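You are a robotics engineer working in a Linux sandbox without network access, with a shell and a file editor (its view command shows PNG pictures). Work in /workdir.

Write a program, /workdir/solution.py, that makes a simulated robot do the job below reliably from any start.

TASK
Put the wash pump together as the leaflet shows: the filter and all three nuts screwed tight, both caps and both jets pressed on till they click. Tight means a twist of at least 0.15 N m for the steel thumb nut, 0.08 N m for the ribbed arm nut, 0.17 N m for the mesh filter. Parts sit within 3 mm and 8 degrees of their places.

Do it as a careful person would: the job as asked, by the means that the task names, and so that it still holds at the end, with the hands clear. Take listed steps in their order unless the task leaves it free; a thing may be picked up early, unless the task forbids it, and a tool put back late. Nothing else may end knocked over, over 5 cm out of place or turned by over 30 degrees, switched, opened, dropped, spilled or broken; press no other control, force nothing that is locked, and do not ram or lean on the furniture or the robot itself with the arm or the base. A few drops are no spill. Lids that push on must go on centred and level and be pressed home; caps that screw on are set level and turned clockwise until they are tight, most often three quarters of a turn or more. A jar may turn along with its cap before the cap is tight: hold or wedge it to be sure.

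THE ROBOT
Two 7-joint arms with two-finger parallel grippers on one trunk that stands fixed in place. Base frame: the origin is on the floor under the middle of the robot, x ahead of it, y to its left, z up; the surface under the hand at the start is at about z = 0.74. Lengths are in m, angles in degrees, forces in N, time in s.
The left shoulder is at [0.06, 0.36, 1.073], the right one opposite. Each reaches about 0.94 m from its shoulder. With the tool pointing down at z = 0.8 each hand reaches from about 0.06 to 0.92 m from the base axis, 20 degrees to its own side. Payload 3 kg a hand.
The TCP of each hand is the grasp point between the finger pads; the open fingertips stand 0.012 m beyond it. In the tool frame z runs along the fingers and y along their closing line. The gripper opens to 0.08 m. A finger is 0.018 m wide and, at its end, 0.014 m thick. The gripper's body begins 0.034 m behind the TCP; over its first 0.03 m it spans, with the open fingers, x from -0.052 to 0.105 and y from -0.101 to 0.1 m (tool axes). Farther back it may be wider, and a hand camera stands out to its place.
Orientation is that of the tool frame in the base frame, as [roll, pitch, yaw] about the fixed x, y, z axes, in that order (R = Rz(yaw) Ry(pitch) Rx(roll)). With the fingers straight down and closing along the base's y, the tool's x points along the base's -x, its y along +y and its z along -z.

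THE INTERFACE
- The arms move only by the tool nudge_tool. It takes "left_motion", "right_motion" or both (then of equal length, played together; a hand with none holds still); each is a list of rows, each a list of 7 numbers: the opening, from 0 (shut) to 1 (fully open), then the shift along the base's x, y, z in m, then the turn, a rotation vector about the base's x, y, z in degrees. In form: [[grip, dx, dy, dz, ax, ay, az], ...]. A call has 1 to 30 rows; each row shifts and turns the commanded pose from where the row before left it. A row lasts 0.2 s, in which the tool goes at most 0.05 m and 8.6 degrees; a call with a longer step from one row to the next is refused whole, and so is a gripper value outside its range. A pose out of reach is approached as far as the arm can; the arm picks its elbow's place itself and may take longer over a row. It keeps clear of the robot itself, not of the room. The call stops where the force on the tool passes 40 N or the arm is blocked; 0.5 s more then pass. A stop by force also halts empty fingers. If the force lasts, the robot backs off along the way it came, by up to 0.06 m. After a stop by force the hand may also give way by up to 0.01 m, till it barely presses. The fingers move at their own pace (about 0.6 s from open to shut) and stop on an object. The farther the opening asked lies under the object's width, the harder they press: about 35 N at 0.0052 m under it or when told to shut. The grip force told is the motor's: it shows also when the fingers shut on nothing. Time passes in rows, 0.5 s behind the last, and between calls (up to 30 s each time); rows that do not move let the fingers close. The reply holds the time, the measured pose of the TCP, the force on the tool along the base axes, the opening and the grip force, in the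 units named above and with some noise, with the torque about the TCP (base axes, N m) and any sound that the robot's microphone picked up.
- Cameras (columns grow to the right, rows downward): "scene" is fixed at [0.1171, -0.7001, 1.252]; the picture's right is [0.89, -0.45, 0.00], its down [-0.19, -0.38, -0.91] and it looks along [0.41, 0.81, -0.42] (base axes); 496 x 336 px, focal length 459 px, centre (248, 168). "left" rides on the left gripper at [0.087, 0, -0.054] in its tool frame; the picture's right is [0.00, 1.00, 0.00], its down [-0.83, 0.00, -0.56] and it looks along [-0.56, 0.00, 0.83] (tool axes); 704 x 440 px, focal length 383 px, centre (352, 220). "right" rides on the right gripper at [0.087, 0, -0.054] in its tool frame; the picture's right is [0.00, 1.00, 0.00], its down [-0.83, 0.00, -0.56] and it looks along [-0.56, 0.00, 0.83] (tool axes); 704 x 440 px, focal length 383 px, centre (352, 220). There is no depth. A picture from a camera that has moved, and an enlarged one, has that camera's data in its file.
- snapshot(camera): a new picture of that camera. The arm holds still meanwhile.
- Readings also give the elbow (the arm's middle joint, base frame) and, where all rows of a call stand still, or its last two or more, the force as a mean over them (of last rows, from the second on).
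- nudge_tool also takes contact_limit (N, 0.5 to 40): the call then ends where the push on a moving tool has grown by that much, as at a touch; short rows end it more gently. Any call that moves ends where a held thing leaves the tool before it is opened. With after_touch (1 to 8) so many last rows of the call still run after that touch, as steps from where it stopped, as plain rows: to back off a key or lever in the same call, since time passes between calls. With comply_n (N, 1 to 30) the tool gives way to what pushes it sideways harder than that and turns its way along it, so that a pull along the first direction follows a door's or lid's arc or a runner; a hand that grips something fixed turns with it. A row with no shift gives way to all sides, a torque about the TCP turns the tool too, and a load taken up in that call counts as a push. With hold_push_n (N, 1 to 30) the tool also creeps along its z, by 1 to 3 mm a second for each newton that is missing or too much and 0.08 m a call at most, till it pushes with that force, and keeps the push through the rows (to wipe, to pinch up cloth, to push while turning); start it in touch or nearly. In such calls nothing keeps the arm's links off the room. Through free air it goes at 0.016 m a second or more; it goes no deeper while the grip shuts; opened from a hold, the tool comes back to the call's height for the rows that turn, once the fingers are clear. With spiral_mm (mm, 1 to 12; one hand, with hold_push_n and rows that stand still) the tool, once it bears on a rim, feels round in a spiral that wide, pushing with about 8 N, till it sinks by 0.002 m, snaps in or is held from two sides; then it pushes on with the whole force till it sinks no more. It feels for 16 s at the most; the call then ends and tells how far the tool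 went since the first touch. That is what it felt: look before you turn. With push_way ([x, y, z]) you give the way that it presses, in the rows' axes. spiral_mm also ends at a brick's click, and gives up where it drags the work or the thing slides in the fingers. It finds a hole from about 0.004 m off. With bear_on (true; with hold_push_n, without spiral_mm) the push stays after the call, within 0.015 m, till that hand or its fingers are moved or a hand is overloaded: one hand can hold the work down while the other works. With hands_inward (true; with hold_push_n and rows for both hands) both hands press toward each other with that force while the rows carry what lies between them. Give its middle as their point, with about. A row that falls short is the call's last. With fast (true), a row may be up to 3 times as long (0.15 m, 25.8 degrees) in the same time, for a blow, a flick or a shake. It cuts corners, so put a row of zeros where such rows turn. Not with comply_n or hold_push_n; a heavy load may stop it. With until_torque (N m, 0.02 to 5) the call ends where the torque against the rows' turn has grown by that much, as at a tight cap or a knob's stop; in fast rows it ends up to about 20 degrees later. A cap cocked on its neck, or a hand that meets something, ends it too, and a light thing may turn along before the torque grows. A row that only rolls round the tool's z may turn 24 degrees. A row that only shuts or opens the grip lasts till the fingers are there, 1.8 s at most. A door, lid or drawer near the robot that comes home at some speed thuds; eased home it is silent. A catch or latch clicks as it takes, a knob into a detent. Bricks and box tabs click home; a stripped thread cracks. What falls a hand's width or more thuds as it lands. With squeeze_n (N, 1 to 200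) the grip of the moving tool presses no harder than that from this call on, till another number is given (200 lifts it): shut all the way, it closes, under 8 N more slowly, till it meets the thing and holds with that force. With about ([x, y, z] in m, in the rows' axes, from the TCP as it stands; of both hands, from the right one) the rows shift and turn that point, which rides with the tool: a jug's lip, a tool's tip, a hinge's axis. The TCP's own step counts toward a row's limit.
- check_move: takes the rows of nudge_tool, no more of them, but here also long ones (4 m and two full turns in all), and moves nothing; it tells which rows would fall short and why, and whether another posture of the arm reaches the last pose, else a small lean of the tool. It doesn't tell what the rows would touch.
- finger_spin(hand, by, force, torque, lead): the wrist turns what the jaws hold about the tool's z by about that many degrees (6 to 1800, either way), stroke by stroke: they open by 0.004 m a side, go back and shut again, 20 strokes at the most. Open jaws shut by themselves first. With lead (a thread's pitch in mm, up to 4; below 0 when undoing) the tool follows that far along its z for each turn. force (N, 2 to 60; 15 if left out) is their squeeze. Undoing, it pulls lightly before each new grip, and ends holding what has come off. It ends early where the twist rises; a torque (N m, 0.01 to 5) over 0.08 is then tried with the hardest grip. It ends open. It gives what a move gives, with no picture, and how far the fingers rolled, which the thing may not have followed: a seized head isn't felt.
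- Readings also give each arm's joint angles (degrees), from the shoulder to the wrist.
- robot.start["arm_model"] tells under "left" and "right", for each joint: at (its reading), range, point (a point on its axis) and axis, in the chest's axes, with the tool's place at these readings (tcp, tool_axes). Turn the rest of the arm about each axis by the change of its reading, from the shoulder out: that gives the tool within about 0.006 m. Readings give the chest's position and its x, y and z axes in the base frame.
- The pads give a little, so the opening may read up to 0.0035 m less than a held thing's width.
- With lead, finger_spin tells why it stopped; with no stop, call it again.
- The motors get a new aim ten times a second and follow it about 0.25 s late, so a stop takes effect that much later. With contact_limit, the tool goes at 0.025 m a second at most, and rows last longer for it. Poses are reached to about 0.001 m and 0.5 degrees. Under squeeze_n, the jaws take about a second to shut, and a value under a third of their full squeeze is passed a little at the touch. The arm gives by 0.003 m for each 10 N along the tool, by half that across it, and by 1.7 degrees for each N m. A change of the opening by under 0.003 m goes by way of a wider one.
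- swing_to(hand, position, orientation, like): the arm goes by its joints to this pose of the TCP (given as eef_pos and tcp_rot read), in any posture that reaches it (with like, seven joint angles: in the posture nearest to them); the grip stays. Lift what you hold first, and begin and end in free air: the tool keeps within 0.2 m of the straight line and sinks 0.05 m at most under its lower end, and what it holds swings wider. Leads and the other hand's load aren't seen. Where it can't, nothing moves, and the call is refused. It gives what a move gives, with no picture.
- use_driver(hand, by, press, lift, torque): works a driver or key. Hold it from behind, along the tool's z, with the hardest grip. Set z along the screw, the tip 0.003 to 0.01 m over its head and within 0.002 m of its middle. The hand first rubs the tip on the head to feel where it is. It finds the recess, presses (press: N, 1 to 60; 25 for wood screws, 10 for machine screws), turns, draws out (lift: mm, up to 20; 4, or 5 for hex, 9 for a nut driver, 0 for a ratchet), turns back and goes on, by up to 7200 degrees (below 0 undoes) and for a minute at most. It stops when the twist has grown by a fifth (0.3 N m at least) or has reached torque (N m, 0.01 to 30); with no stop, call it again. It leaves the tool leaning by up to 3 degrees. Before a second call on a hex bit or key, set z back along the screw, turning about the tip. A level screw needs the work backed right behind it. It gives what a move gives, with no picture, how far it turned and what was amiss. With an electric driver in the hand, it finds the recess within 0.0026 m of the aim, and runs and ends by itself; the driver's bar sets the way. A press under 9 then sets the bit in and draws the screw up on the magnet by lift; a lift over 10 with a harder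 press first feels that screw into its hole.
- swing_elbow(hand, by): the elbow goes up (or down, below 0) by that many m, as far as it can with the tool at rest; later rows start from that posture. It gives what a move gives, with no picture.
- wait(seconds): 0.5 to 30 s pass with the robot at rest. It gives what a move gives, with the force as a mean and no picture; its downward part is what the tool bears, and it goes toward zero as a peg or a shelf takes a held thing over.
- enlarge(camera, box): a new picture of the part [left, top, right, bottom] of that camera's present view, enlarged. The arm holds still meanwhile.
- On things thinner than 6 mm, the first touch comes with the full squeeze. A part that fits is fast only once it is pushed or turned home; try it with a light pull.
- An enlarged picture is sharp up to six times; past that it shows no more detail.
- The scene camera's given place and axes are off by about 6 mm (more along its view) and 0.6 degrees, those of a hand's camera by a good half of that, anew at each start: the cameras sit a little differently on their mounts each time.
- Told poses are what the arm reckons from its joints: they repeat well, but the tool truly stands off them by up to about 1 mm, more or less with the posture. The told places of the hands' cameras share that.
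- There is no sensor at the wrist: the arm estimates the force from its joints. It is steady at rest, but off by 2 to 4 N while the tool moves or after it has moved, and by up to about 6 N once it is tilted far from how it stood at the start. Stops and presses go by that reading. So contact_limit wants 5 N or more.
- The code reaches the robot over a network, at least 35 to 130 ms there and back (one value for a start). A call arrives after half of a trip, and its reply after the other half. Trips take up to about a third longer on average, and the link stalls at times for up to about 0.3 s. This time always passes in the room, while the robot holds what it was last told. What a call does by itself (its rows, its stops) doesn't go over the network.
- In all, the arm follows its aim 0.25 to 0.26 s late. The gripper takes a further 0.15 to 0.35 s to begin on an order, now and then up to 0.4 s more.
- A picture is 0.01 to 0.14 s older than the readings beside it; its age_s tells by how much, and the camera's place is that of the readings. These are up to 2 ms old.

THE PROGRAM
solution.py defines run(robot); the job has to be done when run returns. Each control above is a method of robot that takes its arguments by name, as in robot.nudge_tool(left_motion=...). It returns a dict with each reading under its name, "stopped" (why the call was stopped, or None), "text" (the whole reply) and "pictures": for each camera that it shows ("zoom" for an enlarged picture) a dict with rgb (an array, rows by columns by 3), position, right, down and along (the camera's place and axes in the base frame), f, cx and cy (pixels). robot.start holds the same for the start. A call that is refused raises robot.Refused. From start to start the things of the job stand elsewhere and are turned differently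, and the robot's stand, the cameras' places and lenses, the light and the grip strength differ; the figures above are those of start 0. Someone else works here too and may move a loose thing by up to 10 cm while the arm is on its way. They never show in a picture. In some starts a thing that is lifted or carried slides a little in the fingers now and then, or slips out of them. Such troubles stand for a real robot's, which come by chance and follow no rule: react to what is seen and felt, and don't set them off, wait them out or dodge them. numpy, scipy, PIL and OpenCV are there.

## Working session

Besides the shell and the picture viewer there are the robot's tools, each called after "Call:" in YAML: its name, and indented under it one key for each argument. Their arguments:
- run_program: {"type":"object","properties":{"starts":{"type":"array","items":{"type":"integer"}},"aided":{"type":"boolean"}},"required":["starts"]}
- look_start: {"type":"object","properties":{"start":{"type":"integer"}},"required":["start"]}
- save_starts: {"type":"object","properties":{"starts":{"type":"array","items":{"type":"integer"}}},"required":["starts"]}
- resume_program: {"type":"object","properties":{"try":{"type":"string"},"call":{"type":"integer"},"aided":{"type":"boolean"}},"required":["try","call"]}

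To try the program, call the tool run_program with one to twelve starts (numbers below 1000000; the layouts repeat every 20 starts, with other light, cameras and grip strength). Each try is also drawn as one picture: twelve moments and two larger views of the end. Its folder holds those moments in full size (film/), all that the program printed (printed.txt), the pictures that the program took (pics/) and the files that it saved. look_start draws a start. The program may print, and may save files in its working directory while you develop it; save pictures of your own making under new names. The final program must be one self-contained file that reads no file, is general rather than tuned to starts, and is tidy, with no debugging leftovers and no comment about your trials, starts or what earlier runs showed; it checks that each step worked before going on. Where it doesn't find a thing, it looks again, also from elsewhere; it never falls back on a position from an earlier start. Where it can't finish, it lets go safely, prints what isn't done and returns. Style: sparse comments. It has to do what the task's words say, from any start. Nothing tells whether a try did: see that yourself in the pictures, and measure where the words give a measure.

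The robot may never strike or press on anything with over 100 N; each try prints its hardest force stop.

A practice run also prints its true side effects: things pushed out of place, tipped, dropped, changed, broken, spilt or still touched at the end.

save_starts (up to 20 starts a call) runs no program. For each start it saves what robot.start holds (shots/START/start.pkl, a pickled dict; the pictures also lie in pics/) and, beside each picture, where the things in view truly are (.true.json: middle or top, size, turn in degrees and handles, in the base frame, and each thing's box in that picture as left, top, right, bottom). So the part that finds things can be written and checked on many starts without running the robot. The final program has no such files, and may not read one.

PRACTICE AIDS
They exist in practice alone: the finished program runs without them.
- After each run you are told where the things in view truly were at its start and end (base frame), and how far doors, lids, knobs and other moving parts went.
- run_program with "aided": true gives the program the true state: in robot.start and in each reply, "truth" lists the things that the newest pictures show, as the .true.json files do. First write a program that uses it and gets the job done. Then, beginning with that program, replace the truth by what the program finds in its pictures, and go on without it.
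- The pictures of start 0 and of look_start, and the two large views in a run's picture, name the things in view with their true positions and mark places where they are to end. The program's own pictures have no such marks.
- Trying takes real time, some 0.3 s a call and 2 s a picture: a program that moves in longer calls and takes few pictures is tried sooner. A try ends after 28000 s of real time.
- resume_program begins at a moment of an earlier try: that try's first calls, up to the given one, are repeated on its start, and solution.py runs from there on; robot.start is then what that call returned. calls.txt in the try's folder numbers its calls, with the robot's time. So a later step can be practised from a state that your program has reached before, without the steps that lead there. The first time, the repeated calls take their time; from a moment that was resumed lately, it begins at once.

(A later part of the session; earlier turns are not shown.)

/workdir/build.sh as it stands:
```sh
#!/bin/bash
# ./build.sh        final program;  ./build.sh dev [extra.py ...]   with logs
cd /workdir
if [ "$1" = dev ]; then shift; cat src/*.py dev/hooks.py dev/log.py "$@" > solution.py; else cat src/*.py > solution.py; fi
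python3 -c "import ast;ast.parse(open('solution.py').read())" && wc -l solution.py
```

```bash
cd /workdir && sed -n 1,400p src/f_job.py
```

```text
# ---------------------------------------------------------------- the job

@dataclass(frozen=True)
class Step:
    """Heights are those of the part's foot, in the frame of its base."""
    name: str
    base: str
    site: tuple
    entry: float            # where it first meets the base
    stop: float             # how far the hand lowers it
    home: float
    hold: float             # the height of the grasp point over the foot
    width: float
    squeeze: float
    snaps: bool = False
    pitch: float = 0.0
    torque: float = 0.0
    spare: float = 6.0      # by how much the fingers open to let go


AXIS = (0.0, 0.0)
STEPS = [
    Step("seal", "housing", SHAFT, 46, 17.4, 12, 14.2, 22, 15, spare=3.5),
    Step("impeller", "housing", SHAFT, 46, 20, 20, 22.5, 16, 25),
    Step("impeller cap", "housing", SHAFT, 46, 41.2, 40, 14.2, 15, 25, snaps=True),
    Step("cover", "housing", SHAFT, 50, 30, 30, 54, 18, 30),
    *[Step("thumb nut", "housing", stud, 48, 40, 34, 20, 23.7, 35, pitch=1.0, torque=0.15) for stud in STUDS],
    Step("valve", "housing", SEAT, 38, 14, 14, 38, 10, 20),
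    Step("valve cap", "housing", SEAT, 38, 32, 30, 22, 31, 35, snaps=True),
    Step("filter", "housing", SUMP, 30, 13, 10, 45, 52, 16, pitch=6.0, torque=0.17),
    Step("strainer", "filter", AXIS, 46, 26, 26, 38.5, 16, 25),
    Step("thrust ring", "cover", AXIS, 76, 40, 40, 14.2, 30, 25),
    Step("spray arm", "cover", AXIS, 76, 50, 50, 14.2, 34, 30),
    Step("arm nut", "cover", AXIS, 76, 74.7, 66.4, 16, 29.4, 21, pitch=1.75, torque=0.08),
    *[Step("jet", "spray arm", at, 17, 9, 10, 14.5, 16, 35, snaps=True) for at in PEGS],
]
ARM = next(step for step in STEPS if step.name == "spray arm")
ARM_BY_RIM = replace(ARM, hold=22.8)     # over the blades: at any yaw, but too weak to fit it with
YAWS = np.arange(-150.0, 151, 5)
PITCHES = (-28.0, 48.0)     # how far the hand can tilt either way near the table
TRIES = 9


def fallen_grasp(part, rest, turn, pitch):
    """The hand's pose on a fallen part, and the width between the fingers: across the part, or over its ends."""
    shape, over_ends = part.shape, abs(turn) == 90 and tilt(rest) < 170
    point = apply(part.pose @ rest, (0, 0, shape.height / 2) if over_ends else shape.waist)
    pose = frame(*point, heading(part.pose) + turn, pitch) @ frame(z=7)
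    pose[2, 3] = max(pose[2, 3], lowest(pitch))
    return pose, np.ptp(apply(inv(pose) @ part.pose @ rest, shape.edges[:, :3])[:, 1])


def relocate(things, pose):
    """Gives the first thing that pose, and takes the others along."""
    change = pose @ inv(things[0].pose)
    for thing in things:
        thing.pose = change @ thing.pose


class Job:
    def __init__(self, robot):
        readings = dict(robot.start)
        self.robot, self.hands = robot, [Hand(robot, name, readings) for name in ("right", "left")]
        self.hand, self.todo = self.hands[1], list(STEPS)
        self.pump, self.loose, self.mistaken = [], [], []
        self.terrain, self.surveys, self.stale, self.fresh = None, 0, True, False
        self.held, self.grasp, self.grasp_seen, self.placed = None, None, None, None
        self.width, self.unloaded = 0.0, 0.0

    # ------------------------------------------------ getting about

    def tops(self, but=None):
        return np.vstack([self.terrain.tops] + [thing.tops for thing in self.pump + self.loose if thing is not but])

    def travel(self, goal, opening=None):
        """Goes up, across at a safe height and down to the goal."""
        hand, heights = self.hand, [TABLE + 150]
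        if hand.is_at(moved(goal, (0, 0, hand.position[2] - goal[2, 3]))):
            heights = [goal[2, 3]]
        elif self.terrain:
            load = (self.held.shape.half.max(), -self.grasp[2, 3]) if self.held else (0, 0)
            tops, pose, heights = self.tops(), hand.aim, []
            for shift, turn in [REST] + hand.rows_to(goal, pace=20):
                pose = moved(pose, shift, turn)
                heights.append(safe_height(tops, pose, max(hand.opening, opening or 0), load))
        start, end, over = (moved(pose, (0, 0, max(height - pose[2, 3], 0)))
                            for pose, height in ((hand.aim, max(heights)), (goal, max(heights)), (goal, heights[-1])))
        if start[2, 3] > hand.aim[2, 3] + 1:
            self.go(start)
        hand.follow(True)
        hand.opening = hand.opening if opening is None else opening
        self.check(hand.move(end))
        if not hand.is_at(end):
            hand.move(moved(hand.aim, (0, 0, 50)))
            hand.swing(moved(end, (0, 0, 50)))
        if hand.position[2] > over[2, 3] + 30:
            self.go(over)
        if not hand.is_at(goal):
            self.go(goal, contact_limit=15)

    def hover(self, pose):
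        """Goes as near to a pose to look from as the arm's reach and the room allow."""
        pose = self.hand.within_reach(pose)
        if self.terrain:
            pose[2, 3] = max(pose[2, 3], safe_height(self.tops(), pose, 80, (0, 0)))
        self.travel(self.hand.within_reach(pose), 80)

    def go(self, goal, **options):
        for _ in range(2):
            self.check(self.hand.move(goal, **options))
            if self.hand.is_at(goal):
                return
        raise Trouble("the arm does not reach")

    def check(self, reply=None):
        if self.held and self.hand.gap < self.width - 5:
            self.let_go(self.todo[0])
            raise Trouble("it left the fingers")
        # Fingers that are slow to open make the robot report a loss.
        if reply and reply["stopped"] and "left the tool" not in reply["stopped"]:
            raise Trouble("the hand met something")

    def use(self, hand):
        if hand is not self.hand:
            self.travel(self.hand.rest)
            self.hand = hand

    # ------------------------------------------------ finding things

    def survey(self):
        """Looks over the table with both hands, from other places each time."""
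        y, yaw = [(200, 0), (150, -25), (230, 25)][self.surveys % 3]
        self.surveys += 1
        views = {}
        for hand in self.hands if not self.terrain else sorted(self.hands, key=lambda hand: hand is not self.hand):
            self.use(hand)
            views[hand] = []
            for x in (740, 570, 400):
                self.hover(aimed_at((x, y * hand.side, TABLE), 420, yaw * hand.side, 22))
                views[hand].append(hand.look())
        self.find_housing(list(views.values()))
        for hand in reversed(self.hands):
            if not hand.calibrated:
                self.use(hand)
                self.calibrate()
        self.find_parts(list(views.values()))
        self.terrain = Terrain(sum(views.values(), []), self.pump + self.loose)
        self.stale = False

    def find_housing(self, groups):
        shape, found = SHAPES["housing"], []
        for views in groups:
            for _, pose in spot(views, "housing", 2):
                view = max(views, key=lambda view: view.shows(apply(pose, shape.edges[:, :3])).sum())
                found.append(self.match_housing(view, pose, 14, (-3, 0, 3, 177, 180, 183)))
        pose, share = max(found, key=lambda match: match[1])
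        if share < 0.35:
            raise Trouble("the housing is not to be seen")
        self.pump = self.pump or [Thing("housing", pose)]
        relocate(self.pump, upright(pose, TABLE))

    def match_housing(self, view, pose, span, turns):
        rotor = self.rotor()
        fixed = [thing for thing in self.pump if thing not in rotor]
        shape = Assembly(fixed, fixed[0].pose) if fixed else SHAPES["housing"]
        screens = self.load(view) + [(thing.shape, pose @ inv(self.pump[0].pose) @ thing.pose) for thing in rotor]
        pose = search(view, shape, pose, span, turns, screens)
        if not view.hand.calibrated:
            pose = fit([view], shape, pose, (6, 6, 6, 0.5, 0.5, 2), 6.0, screens)[0]
        return fit([view], shape, pose, (3, 3, 1.5, 0.3, 0.3, 1.5), 2.5, screens)

    def rotor(self):
        return [thing for thing in self.pump if thing.name in ("spray arm", "jet")]

    def load(self, view):
        return [(self.held.shape, view.tool @ self.grasp)] if self.held else []

    def calibrate(self):
        """Finds how the camera sits on the hand, from views of the housing."""
        hand, housing, views = self.hand, self.pump[0].pose, []
        middle = apply(housing, (0, 0, DECK))
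        for turn, pitch, aside in ((100, 0, 0), (55, 22, 30), (20, 0, -30), (-15, -10, 30), (-50, 12, -30), (-85, 0, 0)):
            yaw = hand.easy_yaw(middle) + hand.side * turn
            self.hover(aimed_at(middle, 215, yaw, pitch) @ frame(y=aside))
            views.append(hand.look())

        def unpack(x):
            return moved(MOUNT, x[:3], x[3:6]), moved(housing, x[6:9], (0, 0, x[9]))

        def misfit(x):
            mount, pose = unpack(x)
            deck, out = pose @ frame(z=DECK), [x[:3] / 3, x[3:6] / 0.4, x[8:9] + housing[2, 3] - TABLE]
            for tool, seen in sights:
                seen = tool @ mount @ seen
                out += [(seen[:3, 3] - deck[:3, 3]) / 0.25, turn_between(deck, seen) / 0.1]
            return np.concatenate(out)

        for span in (14, 3, 2):
            matches = [(view, *self.match_housing(view, housing, span, (-2, 0, 2))) for view in views]
            best = max(share for _, _, share in matches)
            sights = [(view.tool, inv(view.camera) @ pose @ frame(z=DECK))
                      for view, pose, share in matches if share > max(0.4, 0.75 * best)]
            result = least_squares(misfit, np.zeros(10), loss="soft_l1")
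            hand.mount, housing = unpack(result.x)
        if len(sights) < 5 or abs(result.fun).max() > 14:
            hand.mount = MOUNT
            raise Trouble("the views of the housing do not agree")
        hand.calibrated = True
        relocate(self.pump, housing)

    def find_parts(self, groups):
        """Shares out the likeliest places among the parts. A part is likelier near where it was last seen,
        and less likely far to the side of the housing, where other kits lie."""
        names, found = [step.name for step in self.todo[bool(self.placed):]], []
        for view in sum(groups, []):
            view.masked = silhouettes(view, self.pump, 1)
        for name in set(names):
            before = [thing.place for thing in self.loose if thing.name == name]
            for score, pose in (place for views in groups for place in spot(views, name)):
                distance = min((norm(pose[:2, 3] - place[:2]) for place in before), default=np.inf)
                aside = pose[1, 3] - self.pump[0].place[1]
                found.append((score * (1 / (1 + (aside / 400) ** 8) + 3 * np.exp(-(distance / 130) ** 2)), name, pose))
        self.loose = []
        for score, name, pose in sorted(found, key=lambda entry: -entry[0]):
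            others = self.pump[:1] + self.loose + [thing for thing in self.mistaken if thing.name == name]
            if score > 0.08 and name in names and not any(other.covers(pose[:3, 3], 6) for other in others):
                names.remove(name)
                self.loose.append(Thing(name, pose))

    def neighbours(self, part):
        return [thing for thing in self.pump + self.loose if thing is not part and norm(thing.place - part.place) < 160]

    def locate(self, part):
        """Looks at a part from three sides; returns the way it lies, or None if it is not there."""
        hand, views = self.hand, []
        for turn in (-120, 0, 120):
            self.hover(aimed_at(part.place + [0, 0, 10], 220, hand.easy_yaw(part.place) + turn))
            views.append(hand.look(corners(*part), 30))
        pose, rest, share = resting_pose(views, part, self.neighbours(part))
        if share < 0.44:
            return None
        part.pose = pose
        self.terrain.forget(part)
        return rest

    def sight(self, part, view, span):
        """Updates the pose of a part on the table; tells whether it is there."""
        shape = part.shape
        turns = {0: [0], 90: range(0, 90, 3), 180: (-6, -3, 0, 3, 6)}[shape.period]
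        screens = self.neighbours(part)
        pose = search(view, shape, part.pose, span, turns, screens) if span else part.pose
        pose, share = fit([view], shape, pose, (3, 3, 0.4, 0.05, 0.05, 3 * bool(shape.period)), 2.0, screens)
        if share > 0.4:
            part.pose = upright(pose)
        return share > 0.4

    def sight_pump(self, span):
        view = self.hand.look()
        pose, share = self.match_housing(view, upright(self.pump[0].pose), span, (-2, 0, 2))
        if share < 0.5:
            wide = self.match_housing(view, upright(self.pump[0].pose), 30, range(-20, 21, 3))
            pose, share = max((pose, share), wide, key=lambda match: match[1])
        if share < 0.35:
            raise Trouble("the housing is not where it was")
        relocate(self.pump, upright(pose))
        if self.rotor():
            self.sight_arm(view)

    def sight_arm(self, view):
        """Finds how the spray arm has turned on its spindle."""
        arm, cover = self.rotor()[0], next(thing for thing in self.pump if thing.name == "cover")
        screens = [thing for thing in self.pump if thing.name in ("arm nut", "jet")] + self.load(view)
        start = frame(*apply(cover.pose, (0, 0, ARM.home)), heading(arm.pose))
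        for turns in (range(-2, 3), range(-16, 17), np.arange(-90, 90, 1.5)):
            pose = search(view, arm.shape, start, 2, turns, screens)
            pose, share = fit([view], arm.shape, pose, (0.2, 0.2, 0.3, 0.1, 0.1, 2), 2.0, screens)
            if share > 0.55:
                relocate(self.rotor(), upright(pose))
                return
        raise Trouble("the spray arm is not to be made out")

    # ------------------------------------------------ choosing hands and yaws

    def base(self, step):
        return next(thing for thing in self.pump if thing.name == step.base)

    def site(self, step, z):
        return apply(self.base(step).pose, (*step.site, z))

    def pick_yaw(self, hand, step, part):
        """The best yaw to take the part with, and its merit."""
        easy = hand.easy_yaw(part.place)
        rooms = clearances(self.tops(part), part.place + [0, 0, step.hold], step.width + 12, easy + YAWS, part.shape.radius)
        if step is ARM:
            skew = abs(wrap(easy + YAWS - heading(part.pose), 180))
            rooms -= 0.15 * np.maximum(skew - 5, 0) + 50 * (skew > 18)
        merits = rooms - (YAWS / 90) ** 2 - hand.strain(part.place)
        return easy + YAWS[merits.argmax()], merits.max()

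    def place_yaws(self, hand, step):
        """The yaws from which to fit the part, with the room at each; a screw needs room for its strokes."""
        point = self.site(step, min(step.stop, step.home + 3) + step.hold)
        yaws = hand.easy_yaw(point) + YAWS
        rooms = clearances(self.tops(), point, step.width + step.spare, yaws, 0 if step.pitch else 8)
        if step.pitch:
            rooms = np.lib.stride_tricks.sliding_window_view(np.pad(rooms, 6, constant_values=-9), 13).min(1)
        dx, dy, _ = self.pump[0].place - point
        outward = np.minimum(dx * np.cos(np.radians(yaws)) + dy * np.sin(np.radians(yaws)) + 40, 0)
        return yaws, rooms, rooms - (YAWS / 90) ** 2 - hand.strain(point) + 0.03 * outward

    def sweep(self, step):
        """The first and the last yaw of a clockwise stroke."""
        yaws, rooms, merits = self.place_yaws(self.hand, step)
        enough = min(rooms[merits.argmax()], 6)
        first = last = merits.argmax()
        for _ in range(12):
            first += rooms[min(first + 1, len(yaws) - 1)] >= enough
            last -= rooms[max(last - 1, 0)] >= enough
        return yaws[first] + 30, yaws[last] - 30

    def fetch(self, step):
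        """Takes the step's part with a hand that can fit it; it is first brought to a better place if need be."""
        grasps = [ARM, ARM_BY_RIM] if step is ARM else [step]
        for _ in range(3):
            parts = [thing for thing in self.loose if thing.name == step.name]
            if not parts:
                self.mistaken = []
                raise Trouble(f"no {step.name} is to be seen")
            fitting = {hand: self.place_yaws(hand, step)[2].max() for hand in self.hands}
            taking = {plan: self.pick_yaw(*plan)[1] - 11 * (plan[1] is not step) for plan in product(self.hands, grasps, parts)}
            fitter, (taker, grasp, part) = max(product(fitting, taking), key=lambda pair: (
                fitting[pair[0]] + taking[pair[1]] - 7 * (pair[0] is not pair[1][0])))
            self.use(taker)
            self.pick(grasp, part)
            if taker is fitter and grasp is step:
                return
            self.put_down(grasp)
        raise Trouble(f"no hand both takes and fits the {step.name}")

    # ------------------------------------------------ taking and leaving

    def pick(self, step, part):
        hand = self.hand

        def above(height):
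            return frame(*part.place[:2], TABLE + step.hold + height, yaw)

        yaw = self.pick_yaw(hand, step, part)[0]
        self.travel(above(110 - step.hold + part.shape.height / 2), step.width + 12)
        view = hand.look()
        if not self.sight(part, view, 12):
            raise Trouble(f"the {step.name} is not where it was")
        if self.terrain.changed(view, self.pump + self.loose, part.place) and not self.fresh:
            raise Trouble("something has moved")
        yaw = self.pick_yaw(hand, step, part)[0]
        self.travel(above(part.shape.height + 32 - step.hold))
        for height, span in ((0, 4), (None, 0)):
            if not self.sight(part, hand.look(corners(*part), 8), span):
                raise Trouble(f"the {step.name} is not where it was")
            if height is not None:
                self.go(above(height), contact_limit=10)
        self.take_hold(part, step.width, step.squeeze)
        self.note_grasp()

    def take_hold(self, part, width, squeeze):
        hand = self.hand
        hand.grip(0, squeeze_n=squeeze)
        if not -4.5 < hand.gap - width < 2:
            hand.grip(width + 10)
            raise Trouble(f"the fingers did not close on the {part.name}")
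        (self.pump if part in self.pump else self.loose).remove(part)
        self.held, self.placed, self.width = part, None, width
        self.grasp = self.grasp_seen = inv(hand.pose) @ part.pose

    def note_grasp(self):
        """Notes how the part sits in the fingers, which have centred it between them."""
        self.grasp[1, 3] = 0
        self.grasp_seen = self.see_grasp(self.grasp, (0,))[0]
        self.grasp[1, 3] = self.grasp_seen[1, 3]

    def see_grasp(self, grasp, drops):
        shape = self.held.shape
        view = self.hand.look(corners(shape, self.hand.pose @ grasp), 6).from_hand()
        slack = (0.03, 0.5, 1.0, 0.1, 0.3, 1.0 * bool(shape.period))
        fits = [fit([view], shape, moved(grasp, (0, 0, -drop)), slack, 1.5) for drop in drops]
        return max(fits, key=lambda match: match[1])

    def check_grasp(self):
        """Follows a part that has slid in the fingers."""
        seen, share = self.see_grasp(self.grasp_seen, (0, 2, 4, -2))
        shift, turn = seen[:3, 3] - self.grasp_seen[:3, 3], turn_between(self.grasp_seen, seen)
        if share > 0.3 and (norm(shift) > 0.7 or norm(turn) > 1.5):
            self.grasp, self.grasp_seen = moved(self.grasp, shift, turn), seen

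    def carrying(self, point, yaw):
        """The hand's pose that has the held part upright, with its foot at the point."""
        return frame(*point, yaw + heading(self.grasp)) @ inv(self.grasp)
```

```bash
cd /workdir && sed -n 400,732p src/f_job.py; cat dev/hooks.py dev/log.py
```

```text
    def let_go(self, step):
        hand, part = self.hand, self.held
        part.pose, self.held = hand.pose @ self.grasp, None
        on_pump = norm(part.place[:2] - self.site(step, 0)[:2]) < 8
        if on_pump:
            self.placed = part
            self.pump.append(part)
        else:
            part.pose = upright(part.pose, TABLE)
            self.loose.append(part)
        hand.grip(self.width + (step.spare if on_pump else 10))

    def put_down(self, step):
        """Stands the held part on a free piece of the mat that both hands reach."""
        hand, shape, cells = self.hand, self.held.shape, self.terrain.cells
        room = self.terrain.room(self.pump + self.loose)
        far = np.max([other.distance(cells) for other in self.hands], axis=0)
        merit = np.minimum(room - shape.half.max(), 55) - 0.5 * np.maximum(far - 700, 0) - 0.02 * abs(cells[..., 0] - 450)
        spot = Thing(step.name, frame(*cells[np.unravel_index(merit.argmax(), merit.shape)]))
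        yaws = hand.easy_yaw(spot.place) + YAWS
        merits = clearances(self.tops(), spot.place + [0, 0, step.hold], step.width + 12, yaws) - (YAWS / 90) ** 2
        for k, yaw in enumerate(yaws):
            spot.pose = frame(*spot.place, yaw + heading(self.grasp))
            cols, rows = np.int32((spot.tops[:, :2] - AREA[0]) / Terrain.CELL + 0.5).T
            merits[k] += min(room[np.clip(rows, 0, room.shape[0] - 1), np.clip(cols, 0, room.shape[1] - 1)].min(), 20)
        yaw = yaws[merits.argmax()]
        self.travel(self.carrying(spot.place + [0, 0, 12], yaw))
        self.check_grasp()
        hand.move(self.carrying(spot.place - [0, 0, 2], yaw), pace=2, contact_limit=6)
        self.let_go(step)

    # ------------------------------------------------ standing fallen parts up

    def stand_up(self, step, part):
        """Makes sure of a part, and tips it bit by bit till it is upright if it has fallen over."""
        self.use(min(self.hands, key=lambda hand: hand.strain(part.place)))
        bench = None
        for _ in range(8):
            rest = self.locate(part)
            if rest is None:
                self.mistaken += [part] * (bench is None)
                raise Trouble(f"the {step.name} is not where it seemed to be")
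            if tilt(rest) < 5:
                return
            bench = self.bench(part) if bench is None else bench
            if tilt(rest) > 170:
                part.pose = frame(*part.place, heading(bench))
            if norm(part.place - bench[:3, 3]) < 25 and abs(wrap(heading(part.pose) - heading(bench))) < 20:
                self.shift(step, part, rest, bench, 0, PITCHES)
            else:
                self.shift(step, part, rest, bench, self.free_side(part, rest), (0, 0))
        raise Trouble(f"the {step.name} does not stand up")

    def bench(self, part):
        """A free place on the mat, and a yaw at which the hand can tilt both ways there."""
        hand, tops, benches = self.hand, self.tops(part), []
        cells = self.terrain.cells[::4, ::4]
        room = self.terrain.room([thing for thing in self.pump + self.loose if thing is not part])[::4, ::4]
        merits = 0.2 * np.minimum(room, 65) - 0.05 * np.maximum(abs(hand.distance(cells) - 480) - 90, 0)
        best = np.argsort(-merits, axis=None)[:120]
        for point, merit in zip(cells.reshape(-1, 3)[best], merits.ravel()[best]):
            yaws = hand.easy_yaw(point) - hand.side * np.array([45, 25, 65])
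            rooms = np.min([clearances(tops, [*point[:2], lowest(pitch)], 60, yaws, 0, pitch) for pitch in PITCHES], axis=0)
            benches.append((merit + rooms.max() - 0.005 * norm(point - part.place), frame(*point, yaws[rooms.argmax()])))
        return max(benches, key=lambda entry: entry[0])[1]

    def free_side(self, part, rest):
        """The turn against a fallen part's heading at which the hand takes it best."""
        turns, merits = (0, 180, 90, -90), []
        for turn in turns:
            pose, width = fallen_grasp(part, rest, turn, 0)
            room = clearances(self.tops(part), pose[:3, 3], width + 10, [heading(pose)])[0]
            awkward = abs(wrap(heading(pose) - self.hand.easy_yaw(part.place))) > 155
            merits.append(room - 4 * (abs(turn) == 90) - 30 * awkward)
        return turns[np.argmax(merits)]

    def shift(self, step, part, rest, bench, turn, pitches):
        """Takes a fallen part with the hand at the first pitch, and leaves it on the bench at the second."""
        hand = self.hand
        pose, width = fallen_grasp(part, rest, turn, pitches[0])
        self.come_down(pose, width + 10)
        self.take_hold(part, width, 20)
        self.go(moved(hand.aim, (0, 0, 40)))
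        pitch = min(pitches[1], pitches[0] + tilt(rest))
        goal = frame(*bench[:2, 3], 0, heading(bench) + turn, pitch)
        goal[2, 3] = max(TABLE - 1 - apply(goal @ self.grasp @ rest, part.shape.edges[:, :3])[:, 2].min(), lowest(pitch))
        self.come_down(goal)
        self.grasp = self.grasp @ rest @ frame(z=part.shape.height / 2)
        self.let_go(step)
        self.go(moved(hand.aim, (0, 0, 60)))

    def come_down(self, goal, opening=None):
        """Tilts the hand well over the goal, and lowers it gently."""
        above = moved(goal, (0, 0, 50))
        self.travel(upright(above), opening)
        self.go(above)
        self.go(moved(goal, (0, 0, 6)), contact_limit=12)
        self.hand.move(goal, pace=2, contact_limit=6)
        self.check()

    # ------------------------------------------------ fitting

    def fitting_yaw(self, step):
        if step.pitch:
            return self.sweep(step)[0]
        yaws, _, merits = self.place_yaws(self.hand, step)
        period = self.held.shape.period
        if period:
            merits = merits - 50 * (abs(wrap(yaws + heading(self.grasp) - heading(self.pump[0].pose), period)) > 2.6)
        return yaws[merits.argmax()]

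    def goal(self, step, z, yaw):
        if self.held.shape.period:
            yaw += wrap(heading(self.pump[0].pose) - yaw - heading(self.grasp), self.held.shape.period)
        return self.carrying(self.site(step, z), yaw)

    def depth(self, step):
        """The height of the held part's foot on its base."""
        return (inv(self.base(step).pose) @ self.hand.pose @ self.grasp)[2, 3]

    def insert(self, step):
        """Lowers the held part onto its place, as far as it goes without force."""
        hand = self.hand
        pump_top = max(thing.tops[:, 2].max() for thing in self.pump) - self.base(step).place[2]
        self.travel(self.goal(step, pump_top + 25, self.fitting_yaw(step)))
        self.sight_pump(12)
        yaw = self.fitting_yaw(step)
        self.travel(self.goal(step, step.entry + 15, yaw))
        for attempt in range(3):
            self.sight_pump(3)
            self.check_grasp()
            self.go(self.goal(step, step.entry + 3, yaw))
            hand.clicked, self.unloaded = False, hand.force[2]
            hand.move(self.goal(step, step.stop - 0.7, yaw), pace=2, contact_limit=6)
            if not self.is_in(step) and (attempt or step.pitch):
                hand.play([REST] * 3, hold_push_n=8, spiral_mm=2 + attempt)
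                self.lift(step.stop - 0.7 - self.depth(step), 2)
            if self.is_in(step) or not self.draw_off(step):
                return
        raise Trouble(f"the {step.name} does not go on")

    def draw_off(self, step):
        """Lifts the held part off its place, unless it holds fast there."""
        depth = self.depth(step)
        if self.lift(step.entry + 6 - depth, 3)["stopped"] and self.depth(step) < step.entry + 3:
            self.lift(depth - self.depth(step), 2)
            return False
        self.go(moved(self.hand.aim, (0, 0, step.entry + 15 - self.depth(step))))
        self.hand.follow(True)
        return True

    def is_in(self, step):
        self.check()
        return self.hand.clicked or self.depth(step) < step.stop + 1.8

    def lift(self, by, pace):
        """Moves up or down till the hand feels resistance."""
        return self.hand.move(moved(self.hand.aim, (0, 0, by)), pace=pace, contact_limit=6)

    def press(self):
        """Pushes down, harder and harder, till it clicks."""
        hand = self.hand
        for _ in range(12):
            if hand.clicked or hand.force[2] - self.unloaded > 27:
                break
            hand.play([((0, 0, -1.2), REST[1]), REST, REST])
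        hand.play([((0, 0, 0.25 * max(hand.force[2] - self.unloaded, 0)), REST[1])])
        return hand.clicked

    def press_with_fingertips(self, step):
        hand = self.hand
        yaws, _, merits = self.place_yaws(hand, step)
        top = self.placed.place + [0, 0, self.placed.shape.height + 12]
        self.travel(frame(*top + [0, 0, 8], yaws[merits.argmax()]), 0)
        hand.clicked, self.unloaded = False, hand.force[2]
        self.lift(-10, 2)
        self.press()

    def screw(self, step, over):
        """Turns the part down, stroke by stroke, till it has resisted twice with more than its torque."""
        hand, resisted = self.hand, 0
        first, last = self.sweep(step)
        angle, opening = first - last, step.width + step.spare
        lead = step.pitch * angle / 360

        def start(left):
            return frame(*self.site(step, step.home + max(left, min(over, 3)) + step.hold), first)

        def roll(by, pace):
            count = int(np.ceil(abs(by) / pace))
            return [(REST[0], (0, 0, by / count))] * count

        self.travel(start(over), opening)
        for left in over - lead * np.arange(int((over + 1.2) / lead) + 4):
            if left - lead > 0.6:
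                sink = start(left - lead)[:3, 3] - start(left)[:3, 3]
                rows = [(*REST, 0), *roll(-angle, 24), (sink, REST[1]), (*REST, opening), *roll(angle, 24), REST]
                self.check(hand.play(rows, squeeze_n=step.squeeze))
                continue
            hand.grip(0, squeeze_n=step.squeeze)
            stopped = hand.play(roll(-angle, 12), until_torque=max(step.torque + 0.03, 0.16))["stopped"]
            resisted = resisted + 1 if stopped else 0
            if resisted >= 2 and first - hand.yaw < 30:
                # The fingers slip before the twist can do harm.
                hand.play(roll(-20, 7))
                hand.grip(opening)
                return True
            self.check(hand.play([(*REST, opening), *roll(first - hand.yaw + 0.01, 24), REST]))
            self.go(start(left))
        return over < 0.5

    def inspect(self, step):
        """Looks at the placed part from above; returns how far it stands over its home."""
        hand, part = self.hand, self.placed
        point = self.site(step, step.home + part.shape.height + 50)
        yaw = hand.yaw if norm(hand.position[:2] - point[:2]) < 8 else self.sweep(step)[0]
        self.travel(frame(*point, yaw), step.width + step.spare)
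        self.sight_pump(3)
        view = hand.look(corners(part.shape, frame(*self.site(step, step.stop), heading(part.pose))), 14)
        screens = [thing for thing in self.pump if thing is not part]
        slack, best = (0.3, 0.3, 2, 0.5, 0.5, 2 * bool(part.shape.period)), (None, 0.0)
        for z in np.arange(step.home, step.entry + 2, 2.0):
            match = fit([view], part.shape, frame(*self.site(step, z), heading(part.pose)), slack, 1.5, screens)
            best = max(best, match, key=lambda match: match[1])
            if best[1] > 0.5 and z > step.stop:
                break
        if best[1] < 0.35:
            self.pump.remove(part)
            self.loose.append(part)
            self.placed = None
            raise Trouble(f"the {step.name} is not on the pump")
        over = (inv(self.base(step).pose) @ best[0])[2, 3] - step.home
        part.pose = frame(*self.site(step, step.home + over * (over > 1)), heading(best[0]))
        return over

    def set_on(self, step):
        hand = self.hand
        self.insert(step)
        if step.snaps:
            self.press()
        if step.pitch:
            first, last = self.sweep(step)
            point, lead = (hand.aim @ self.grasp)[:3, 3], np.array([0, 0, step.pitch / 360])
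            hand.move(*(self.carrying(point - lead * (first - yaw), yaw) for yaw in np.linspace(first, last, 7)[1:]))
        self.let_go(step)

    def reach_placed(self, step):
        yaws, _, merits = self.place_yaws(self.hand, step)
        self.travel(frame(*self.placed.place + [0, 0, step.hold], yaws[merits.argmax()]), step.width + step.spare)

    def set_on_anew(self, step):
        self.reach_placed(step)
        self.take_hold(self.placed, step.width, step.squeeze)
        self.note_grasp()
        if self.draw_off(step):
            self.set_on(step)
        else:
            self.let_go(step)

    def askew(self):
        """The turn that would bring the spray arm into line with the housing."""
        return wrap(heading(self.pump[0].pose) - heading(self.rotor()[0].pose), 180)

    def line_up_arm(self, step):
        hand, arm, turn = self.hand, self.rotor()[0].pose, self.askew()
        self.reach_placed(step)
        hand.grip(0, squeeze_n=step.squeeze)
        hand.move(*(arm @ frame(yaw=k * turn) @ inv(arm) @ hand.aim for k in (0.25, 0.5, 0.75, 1)), contact_limit=8)
        hand.grip(step.width + step.spare)
        relocate(self.rotor(), arm @ frame(yaw=turn))

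    def finish(self, step):
        """Checks the placed part, and brings it home if it is not there yet."""
        tight, pressed, before = not step.pitch, False, np.inf
        for _ in range(6):
            over = self.inspect(step)
            loose_play = max(step.stop - step.home, 1) + 2.5 if step.snaps or step.pitch else 1.5
            if over > loose_play or step.pitch and over > max(before - 0.5, 1.5):
                self.set_on_anew(step)
                before = np.inf
            elif step.snaps and not (self.hand.clicked or pressed and over < 0.5):
                self.press_with_fingertips(step)
                pressed = True
            elif not tight or step.pitch and over > 1:
                tight, before = self.screw(step, max(over, 0)), over
            elif step.base == "spray arm" and abs(self.askew()) > 2.5:
                self.line_up_arm(step)
            else:
                return
        raise Trouble(f"the {step.name} does not go home")

    def do(self, step):
        self.placed = None
        for attempt in range(TRIES):
            try:
                if self.held:
                    self.put_down(step)
                self.fresh, hand = self.stale, self.hand
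                if self.stale:
                    self.survey()
                if self.placed:
                    self.use(hand)
                else:
                    for part in [thing for thing in self.loose if attempt and thing.name == step.name]:
                        self.stand_up(step, part)
                    self.fetch(step)
                    self.set_on(step)
                self.finish(step)
                return True
            except (Trouble, self.robot.Refused) as trouble:
                print(f"{step.name}: {trouble}")
                self.stale = True
        return False

    def withdraw(self):
        """Leaves what the hand holds on the mat, if it can, and takes the hand away."""
        for action in (lambda: self.held and self.put_down(self.todo[0]), lambda: self.held and self.let_go(self.todo[0]),
                       lambda: self.travel(self.hand.rest)):
            try:
                action()
            except (Trouble, self.robot.Refused) as trouble:
                print(f"Withdrawing: {trouble}")

    def run(self):
        while self.todo and self.do(self.todo[0]):
            self.todo.pop(0)
        self.withdraw()
        print("Not done: " + ", ".join(step.name for step in self.todo) if self.todo else "The pump is put together.")


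def run(robot):
    Job(robot).run()


# ======== dev hooks
import os, pickle, time
_fit = fit
_count = [0]
SAVE = True
def overlay(view, shape, pose, screens=(), col=(255, 0, 0), im=None):
    im = view.rgb.copy() if im is None else im
    e = view.edges_of(shape, pose, screens)
    if len(e):
        for u, v in view.project(apply(pose, e[:, :3])):
            cv2.circle(im, (int(u * 16), int(v * 16)), 9, col, -1, cv2.LINE_AA, 4)
    return im
def fit(views, shape, pose, slack, reach=2.0, screens=()):
    out, share = _fit(views, shape, pose, slack, reach, screens)
    if SAVE:
        name = ([k for k, s in SHAPES.items() if s is shape] + ['housing'])[0].replace(' ', '')
        _count[0] += 1
        im = np.ascontiguousarray(overlay(views[-1], shape, out, screens)[::-1, ::-1, ::-1])
        cv2.putText(im, '%.2f' % share, (3, 430), 0, 0.6, (0, 255, 255), 2)
        os.makedirs('fits', exist_ok=True); cv2.imwrite('fits/%03d_%s.jpg' % (_count[0], name), im)
    return out, share
def show(T):
    return '(%.2f %.2f %.2f | %.2f %.2f %.1f)' % (*T[:3, 3], np.degrees(-T[1, 2]), np.degrees(T[0, 2]), heading(T))
NAMES = {'pump housing': 'housing', 'shaft seal': 'seal', 'pump impeller': 'impeller', 'pump cover': 'cover', 'spare spray arm': 'spray arm', 'drain valve': 'valve',
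         'coarse strainer': 'strainer', 'steel thumb nut': 'thumb nut', 'ribbed arm nut': 'arm nut', 'spray jet': 'jet', 'mesh filter': 'filter'}
def true_poses(T):
    out = []
    for t in T:
        n = NAMES.get(t['name'], t['name'])
        P = frame(t['centre'][0] * 1000, t['centre'][1] * 1000, t['foot_top_z'][0] * 1000, t['yaw'])
        if n == 'housing': P = P @ frame(0, -10)
        out.append((n, P))
    return out

# ======== dev log
import traceback
T0 = time.time(); LOG = open('log.txt', 'w', buffering=1); CALLS = [0]; STATE = {}
def log(*a): print('%4d t%.0f' % (CALLS[0], STATE.get('clock', 0)), *a, file=LOG)
def say(*a): log(*a); print(*a)
_call = Hand.call
def call(h, control, **kw):
    try: r = _call(h, control, **kw)
    except Exception as e:
        log('REFUSED', control, e); raise
    CALLS[0] += 1; STATE['clock'] = r.get('clock', STATE.get('clock', 0))
    if r.get('truth'): STATE['truth'] = r['truth']
    if control not in ('snapshot', 'enlarge'):
        extra = [l for l in r['text'].split('\n') if not l.startswith(('left_', 'right_', 'chest', 'clock', 'stopped', 'stops so')) and 'joints allow' not in l]
        rows = kw.get(h.name + '_motion', [])
        log('   ', h.name[0], control[:5], len(rows), {k: v for k, v in kw.items() if 'motion' not in k and k != 'hand'} or '', show(h.pose), 'gap %.1f/%.0f' % (h.gap, r[h.name + '_grip_force']), r[h.name + '_ft_force'], r[h.name + '_ft_torque'], (r['stopped'] or '')[:90], [e[:160] for e in extra] or '')
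    return r
Hand.call = call
def truth(name, near=None):
    c = [(p, t) for t in STATE.get('truth', []) for n, p in true_poses([t]) if n == name]
    if not c: return '-'
    p, t = min(c, key=lambda c: norm(c[0][:3, 3] - near) if near is not None else 0)
    return 'TRUE(%.0f %.0f %.0f yaw %.0f tilt %.0f)' % (*p[:3, 3], heading(p), t['tilt'])
_fit2 = fit
def fit(views, shape, pose, slack, reach=2.0, screens=()):
    out, share = _fit2(views, shape, pose, slack, reach, screens)
    name = ([k for k, s in SHAPES.items() if s is shape] + ['housing'])[0]
    inhand = np.allclose(views[0].tool, np.eye(4))
    world = JOB[0].hand.pose @ out if inhand else out
    log('    fit#%d v%d' % (_count[0], getattr(views[0], 'n', 0)), name, show(out), '%.2f' % share, show(world) if inhand else '', truth(name, world[:3, 3]))
    return out, share
JOB = [None]
_rp = resting_pose
def resting_pose(views, part, screens):
    global fit
    keep, fit = fit, _fit
    try: r = _rp(views, part, screens)
    finally: fit = keep
    log('  resting v%d share %.2f' % (views[-1].n, r[2])); return r
def traced(name, after=None):
    f = getattr(Job, name)
    def g(s, *a, **k):
        JOB[0] = s; log(name, *[getattr(x, 'name', '') for x in a])
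        try: r = f(s, *a, **k)
        except Exception as e:
            log('  !', name, repr(e)); raise
        if after: after(s, r, *a)
        return r
    setattr(Job, name, g)
traced('locate', lambda s, r, p: log('  rest', None if r is None else round(tilt(r)), show(p.pose), truth(p.name, p.place)))
traced('bench', lambda s, r, p: log('  bench', show(r)))
for n in ('stand_up', 'shift', 'survey', 'put_down', 'press_with_fingertips', 'set_on_anew', 'line_up_arm', 'draw_off'): traced(n)
traced('screw', lambda s, r, *a: (log if r else say)('  tight', r, truth('housing')))
traced('calibrate', lambda s, r: log('  mount', np.round(s.hand.mount[:3, 3] - MOUNT[:3, 3], 2), np.round(turn_between(MOUNT, s.hand.mount), 2)))
traced('find_parts', lambda s, r, g: [log('  found', t.name, show(t.pose)) for t in s.loose])
traced('pick', lambda s, r, *a: log('  grasp', show(s.grasp), 'seen', show(s.grasp_seen)))
traced('check_grasp', lambda s, r: log('  grasp', show(s.grasp), 'seen', show(s.grasp_seen)))
traced('insert', lambda s, r, step: log('  depth %.1f' % s.depth(step)))
traced('press', lambda s, r: log('  clicked', r))
traced('inspect', lambda s, r, step: (log('  over %.2f' % r), STATE.__setitem__('over', r)))
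_do = Job.do
def do(s, step):
    JOB[0] = s
    ok = _do(s, step)
    (log if ok else say)('%s %s %s over %.1f call %d t%.0f real %.0f' % ('ok  ' if ok else 'FAIL', step.name, s.hand.name[0], STATE.get('over', 99), CALLS[0], STATE['clock'], time.time() - T0))
    pickle.dump(dict(todo=len(s.todo) - 1, pump=[(t.name, t.pose) for t in s.pump], loose=[(t.name, t.pose) for t in s.loose], terrain=s.terrain and s.terrain.__dict__, hand=s.hand.name,
                     mounts=[h.mount for h in s.hands]), open('state_%d.pkl' % CALLS[0], 'wb'))
    return ok or (GO_ON and any(t.name == step.name for t in s.pump))
Job.do = do
GO_ON = True
_look = Hand.look
def look(h, *a, **k):
    v = _look(h, *a, **k); v.n = STATE['views'] = STATE.get('views', 0) + 1
    if SAVE:
        os.makedirs('views', exist_ok=True); s = JOB[0]
        pickle.dump(dict(hand=h.name, tool=v.tool, gap=v.gap, mount=h.mount, png=cv2.imencode('.png', v.rgb, [cv2.IMWRITE_PNG_COMPRESSION, 1])[1], f=v.f, cx=v.centre[0] + .5, cy=v.centre[1] + .5, truth=STATE.get('truth'),
            pump=[(t.name, t.pose) for t in s.pump], loose=[(t.name, t.pose) for t in s.loose], held=s.held and (s.held.name, s.grasp)), open('views/%d.pkl' % v.n, 'wb'))
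    return v
Hand.look = look
_changed = Terrain.changed
def changed(t, view, things, near):
    r = _changed(t, view, things, near)
    if r:
        log('  changed v%d' % view.n); pickle.dump(t.__dict__, open('views/%d_terrain.pkl' % view.n, 'wb'))
    return r
Terrain.changed = changed
START = int(os.getcwd().split('start')[-1]) if 'start' in os.getcwd() else -1
_run = run
def run(robot):
    try: _run(robot)
    except Exception:
        log(traceback.format_exc()); print(traceback.format_exc()[-400:])
```

```bash
cd /workdir && for d in runs/029* runs/035* runs/036* runs/026*; do n=$(grep -c "left the fingers" $d/printed.txt); echo "$d: $(grep -v '^ok' $d/printed.txt | tr '\n' ';' | cut -c1-330)"; done
```

```text
runs/029_start107:   tight True TRUE(548 25 740 yaw -86 tilt 0);  tight True TRUE(547 24 740 yaw -86 tilt 0);  tight True TRUE(547 25 740 yaw -88 tilt 0);  tight True TRUE(545 29 740 yaw -87 tilt 0);The pump is put together.;
runs/029_start109:   tight True TRUE(527 60 740 yaw -94 tilt 0);  tight True TRUE(525 60 740 yaw -95 tilt 0);  tight True TRUE(525 59 740 yaw -96 tilt 0);  tight True TRUE(526 59 740 yaw -96 tilt 0);The pump is put together.;
runs/029_start110:   tight True TRUE(551 -30 740 yaw -78 tilt 0);  tight True TRUE(550 -30 740 yaw -78 tilt 0);  tight True TRUE(550 -30 740 yaw -79 tilt 0);thrust ring: it left the fingers;  tight True TRUE(550 -30 740 yaw -79 tilt 0);The pump is put together.;
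runs/029_start111: seal: the fingers did not close on the seal;cover: the hand met something;  tight True TRUE(623 -110 740 yaw -88 tilt 0);  tight True TRUE(623 -110 740 yaw -88 tilt 0);  tight True TRUE(623 -111 740 yaw -88 tilt 0);  tight True TRUE(621 -111 740 yaw -92 tilt 0);The pump is put together.;
runs/029_start112:   tight True TRUE(525 -56 740 yaw -94 tilt 0);  tight True TRUE(524 -55 740 yaw -94 tilt 0);  tight True TRUE(524 -55 740 yaw -94 tilt 0);  tight True TRUE(519 -55 740 yaw -100 tilt 0);The pump is put together.;
runs/029_start113:   tight True TRUE(515 60 740 yaw -90 tilt 0);  tight True TRUE(514 60 740 yaw -90 tilt 0);  tight True TRUE(514 59 740 yaw -90 tilt 0);  tight True TRUE(513 59 740 yaw -91 tilt 0);The pump is put together.;
runs/029_start114: impeller cap: the impeller cap is not where it was;  tight True TRUE(558 -25 740 yaw 153 tilt 0);  tight True TRUE(558 -25 740 yaw 153 tilt 0);  tight True TRUE(558 -25 740 yaw 153 tilt 0);  tight True TRUE(558 -21 740 yaw 150 tilt 0);The pump is put together.;
runs/029_start115:   tight False TRUE(542 -77 740 yaw -78 tilt 0);  tight True TRUE(543 -77 740 yaw -78 tilt 0);  tight True TRUE(542 -77 740 yaw -78 tilt 0);  tight True TRUE(542 -76 740 yaw -79 tilt 0);  tight False TRUE(533 -77 740 yaw -93 tilt 0);  tight True TRUE(531 -78 740 yaw -96 tilt 0);The pump is put together.;
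runs/035_start136:   tight True TRUE(522 0 740 yaw -91 tilt 0);  tight True TRUE(519 -0 740 yaw -90 tilt 0);  tight True TRUE(520 0 740 yaw -91 tilt 0);  tight True TRUE(519 0 740 yaw -92 tilt 0);The pump is put together.;
runs/035_start137:   tight True TRUE(477 28 740 yaw -87 tilt 0);  tight False TRUE(476 28 740 yaw -87 tilt 0);  tight True TRUE(476 28 740 yaw -87 tilt 0);  tight True TRUE(476 30 740 yaw -88 tilt 0);spray arm: the hand met something;spray arm: the hand met something;spray arm: the hand met something;spray arm: the hand met something;spray arm: th
runs/035_start138:   tight True TRUE(568 -17 740 yaw -87 tilt 0);  tight True TRUE(567 -16 740 yaw -87 tilt 0);  tight True TRUE(567 -16 740 yaw -88 tilt 0);spray arm: the hand met something;spray arm: the hand met something;spray arm: the hand met something;spray arm: the hand met something;spray arm: the hand met something;spray arm: the hand me
runs/035_start139:   tight True TRUE(489 -7 740 yaw -83 tilt 0);  tight True TRUE(489 -7 740 yaw -83 tilt 0);  tight True TRUE(488 -7 740 yaw -84 tilt 0);  tight True TRUE(488 -7 740 yaw -84 tilt 0);The pump is put together.;
runs/035_start140:   tight True TRUE(502 52 740 yaw -87 tilt 0);  tight True TRUE(502 53 740 yaw -87 tilt 0);  tight True TRUE(502 53 740 yaw -87 tilt 0);  tight True TRUE(500 53 740 yaw -87 tilt 0);The pump is put together.;
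runs/035_start141:   tight True TRUE(556 -106 740 yaw -78 tilt 0);  tight True TRUE(555 -106 740 yaw -77 tilt 0);valve: the arm does not reach;valve: the valve is not where it seemed to be;  tight True TRUE(555 -106 740 yaw -79 tilt 0);  tight True TRUE(553 -105 740 yaw -78 tilt 0);jet: the jet is not where it was;The pump is put together.;
runs/035_start142:   tight True TRUE(626 70 740 yaw -89 tilt 0);  tight True TRUE(626 70 740 yaw -90 tilt 0);  tight True TRUE(625 70 740 yaw -91 tilt 0);  tight True TRUE(625 70 740 yaw -91 tilt 0);The pump is put together.;
runs/035_start144: thumb nut: the thumb nut is not where it was;  tight True TRUE(478 17 740 yaw -171 tilt 0);  tight True TRUE(477 17 740 yaw -171 tilt 0);  tight True TRUE(478 16 740 yaw -172 tilt 0);  tight True TRUE(477 16 740 yaw -172 tilt 0);The pump is put together.;
runs/036_start143: valve cap: the valve cap is not where it was;  tight False TRUE(516 1 740 yaw -91 tilt 0);The pump is put together.;
runs/036_start145: The pump is put together.;
runs/036_start146:   tight False TRUE(565 -100 740 yaw -91 tilt 0);filter: the filter is not where it was;The pump is put together.;
runs/036_start148:   tight False TRUE(643 22 740 yaw 97 tilt 0);filter: it left the fingers;  tight False TRUE(643 24 740 yaw 96 tilt 0);The pump is put together.;
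runs/036_start155: The pump is put together.;
runs/036_start157: The pump is put together.;
runs/036_start158: The pump is put together.;
runs/036_start159: thumb nut: it left the fingers;thumb nut: the thumb nut is not where it was;filter: it left the fingers;filter: it left the fingers;The pump is put together.;
runs/026_start45:   tight True TRUE(568 -24 740 yaw -92 tilt 0);  tight True TRUE(567 -24 740 yaw -92 tilt 0);  tight True TRUE(567 -24 740 yaw -92 tilt 0);  tight True TRUE(563 -25 740 yaw -96 tilt 0);The pump is put together.;
runs/026_start46:   tight True TRUE(565 -99 740 yaw -90 tilt 0);thumb nut: it left the fingers;thumb nut: the thumb nut is not where it was;thumb nut: the thumb nut is not where it was;thumb nut: the thumb nut is not where it was;thumb nut: the thumb nut is not where it was;thumb nut: the arm does not reach;thumb nut: the arm does not reach;FAIL 
runs/026_start48:   tight True TRUE(643 23 740 yaw 98 tilt 0);  tight True TRUE(643 22 740 yaw 97 tilt 0);  tight True TRUE(642 23 740 yaw 97 tilt 0);  tight True TRUE(642 23 740 yaw 96 tilt 0);The pump is put together.;
runs/026_start51: seal: the arm does not reach;seal: the arm does not reach;seal: the arm does not reach;seal: the arm does not reach;seal: the arm does not reach;seal: the arm does not reach;seal: the arm does not reach;FAIL seal l over 99.0 call 133 t212 real 283;Not done: seal, impeller, impeller cap, cover, thumb nut, thumb nut, valve, valve 
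```

```bash
cd /workdir && ls runs/036_start148 | head -30; tail -3 runs/036_start148/calls.txt | cut -c1-250; cat dev/sub.py; cat dev/mock.py | head -60
```

```text
calls.txt
film
film.png
fits
log.txt
pics
printed.txt
solution.py
state_125.pkl
state_147.pkl
state_230.pkl
state_374.pkl
state_397.pkl
state_432.pkl
state_517.pkl
state_540.pkl
state_561.pkl
state_585.pkl
state_63.pkl
state_672.pkl
state_698.pkl
state_732.pkl
state_92.pkl
views
732 1111.1 s enlarge
733 1112.9 s nudge_tool
734 1116.0 s nudge_tool
def sub(path, old, new):
    path='/workdir/src/'+{'a':'a_geom','b':'b_view','c':'c_hand','d':'d_find','e':'e_plan','f':'f_job'}[path]+'.py'
    s=open(path).read(); assert s.count(old)==1, (s.count(old), old)
    open(path,'w').write(s.replace(old,new))
def method(name, new, path='f'):
    """replace a whole method"""
    import re
    p='/workdir/src/'+{'a':'a_geom','b':'b_view','c':'c_hand','d':'d_find','e':'e_plan','f':'f_job'}[path]+'.py'
    s=open(p).read(); m=list(re.finditer(r'^    def %s\(.*?(?=^    def |^    # ---|^    @|^\S|\Z)'%name,s,re.S|re.M)); assert len(m)==1,(name,len(m))
    old=m[0].group(0); tail=old[len(old.rstrip('\n')):]
    open(p,'w').write(s.replace(old,(new.strip('\n')+tail) if new else ''))
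"""kinematic smoke test: python3 dev/mock.py  (after ./build.sh dev)"""
import os,sys,pickle,glob,time
sys.path.insert(0,'/workdir'); import truthlib
os.makedirs('/tmp/mock',exist_ok=True); os.chdir('/tmp/mock')
exec(open('/workdir/solution.py').read()); SAVE=False
N=int(sys.argv[1]) if len(sys.argv)>1 else 22
SV=pickle.load(open(glob.glob('/workdir/runs/0[12][90]_start%d/survey.pkl'%N)[0],'rb'))
TRUE=[(k,p) for k,p in true_poses(truthlib.truth(N%20)) if k in SHAPES]
class Robot:
    class Refused(Exception): pass
    def __init__(s):
        s.start=pickle.load(open('/workdir/shots/0/start.pkl','rb')); s.r={k:v for k,v in s.start.items() if k.startswith(('left','right'))}; s.t=0
        s.yaw={'left':0,'right':0}
    def reply(s,**k): return dict(s.r,clock=s.t,stopped=None,text='heard: snap',**k)
    def nudge_tool(s,left_motion=None,right_motion=None,**k):
        n='left' if left_motion else 'right'; rows=left_motion or right_motion; assert 0<len(rows)<=30
        if 'until_torque' in k: rows=rows[:1]
        R=Rotation.from_euler('xyz',s.r[n+'_tcp_rot'],degrees=True); p=np.array(s.r[n+'_eef_pos'])
        for g,*d in rows:
            assert 0<=g<=1 and norm(d[:3])<=.05 and (norm(d[3:])<=8.6 or norm(d[:5])==0 and abs(d[5])<=24),d
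            p=p+d[:3]; R=Rotation.from_rotvec(d[3:],degrees=True)*R; s.yaw[n]+=d[5]; s.t+=.2
        s.t+=.6; s.r[n+'_tcp_rot']=R.as_euler('xyz',degrees=True).tolist(); s.r[n+'_eef_pos']=p.tolist()
        s.r[n+'_finger_gap']=g*.08 if g else JOB[0].todo[0].width/1000
        h=[h for h in JOB[0].hands if h.name==n][0]; q=list(s.r[n+'_joint angles']); q[6]=h.side*(s.yaw[n]-h.easy_yaw(p*1000))-45; s.r[n+'_joint angles']=q
        assert abs(q[6]+45)<166,q
        return dict(s.reply(),stopped='torque' if 'until_torque' in k else None)
    def snapshot(s,camera,box=None):
        p=np.array(s.r[camera+'_eef_pos'])*1000
        v=min(SV,key=lambda v:norm(v['tool'][:3,3]-p))
        return dict(text='',truth=v['truth'],pictures={camera:v['pic'],'zoom':v['pic']})
    enlarge=snapshot
def _fit2(views,shape,pose,*a): return pose,.9
def search(view,shape,pose,*a): return pose
def spot(views,name,count=5): return [(.9,p) for k,p in TRUE if k==name]
Terrain.changed=lambda *a:False
t=time.time(); run(Robot()); print(time.time()-t)
```

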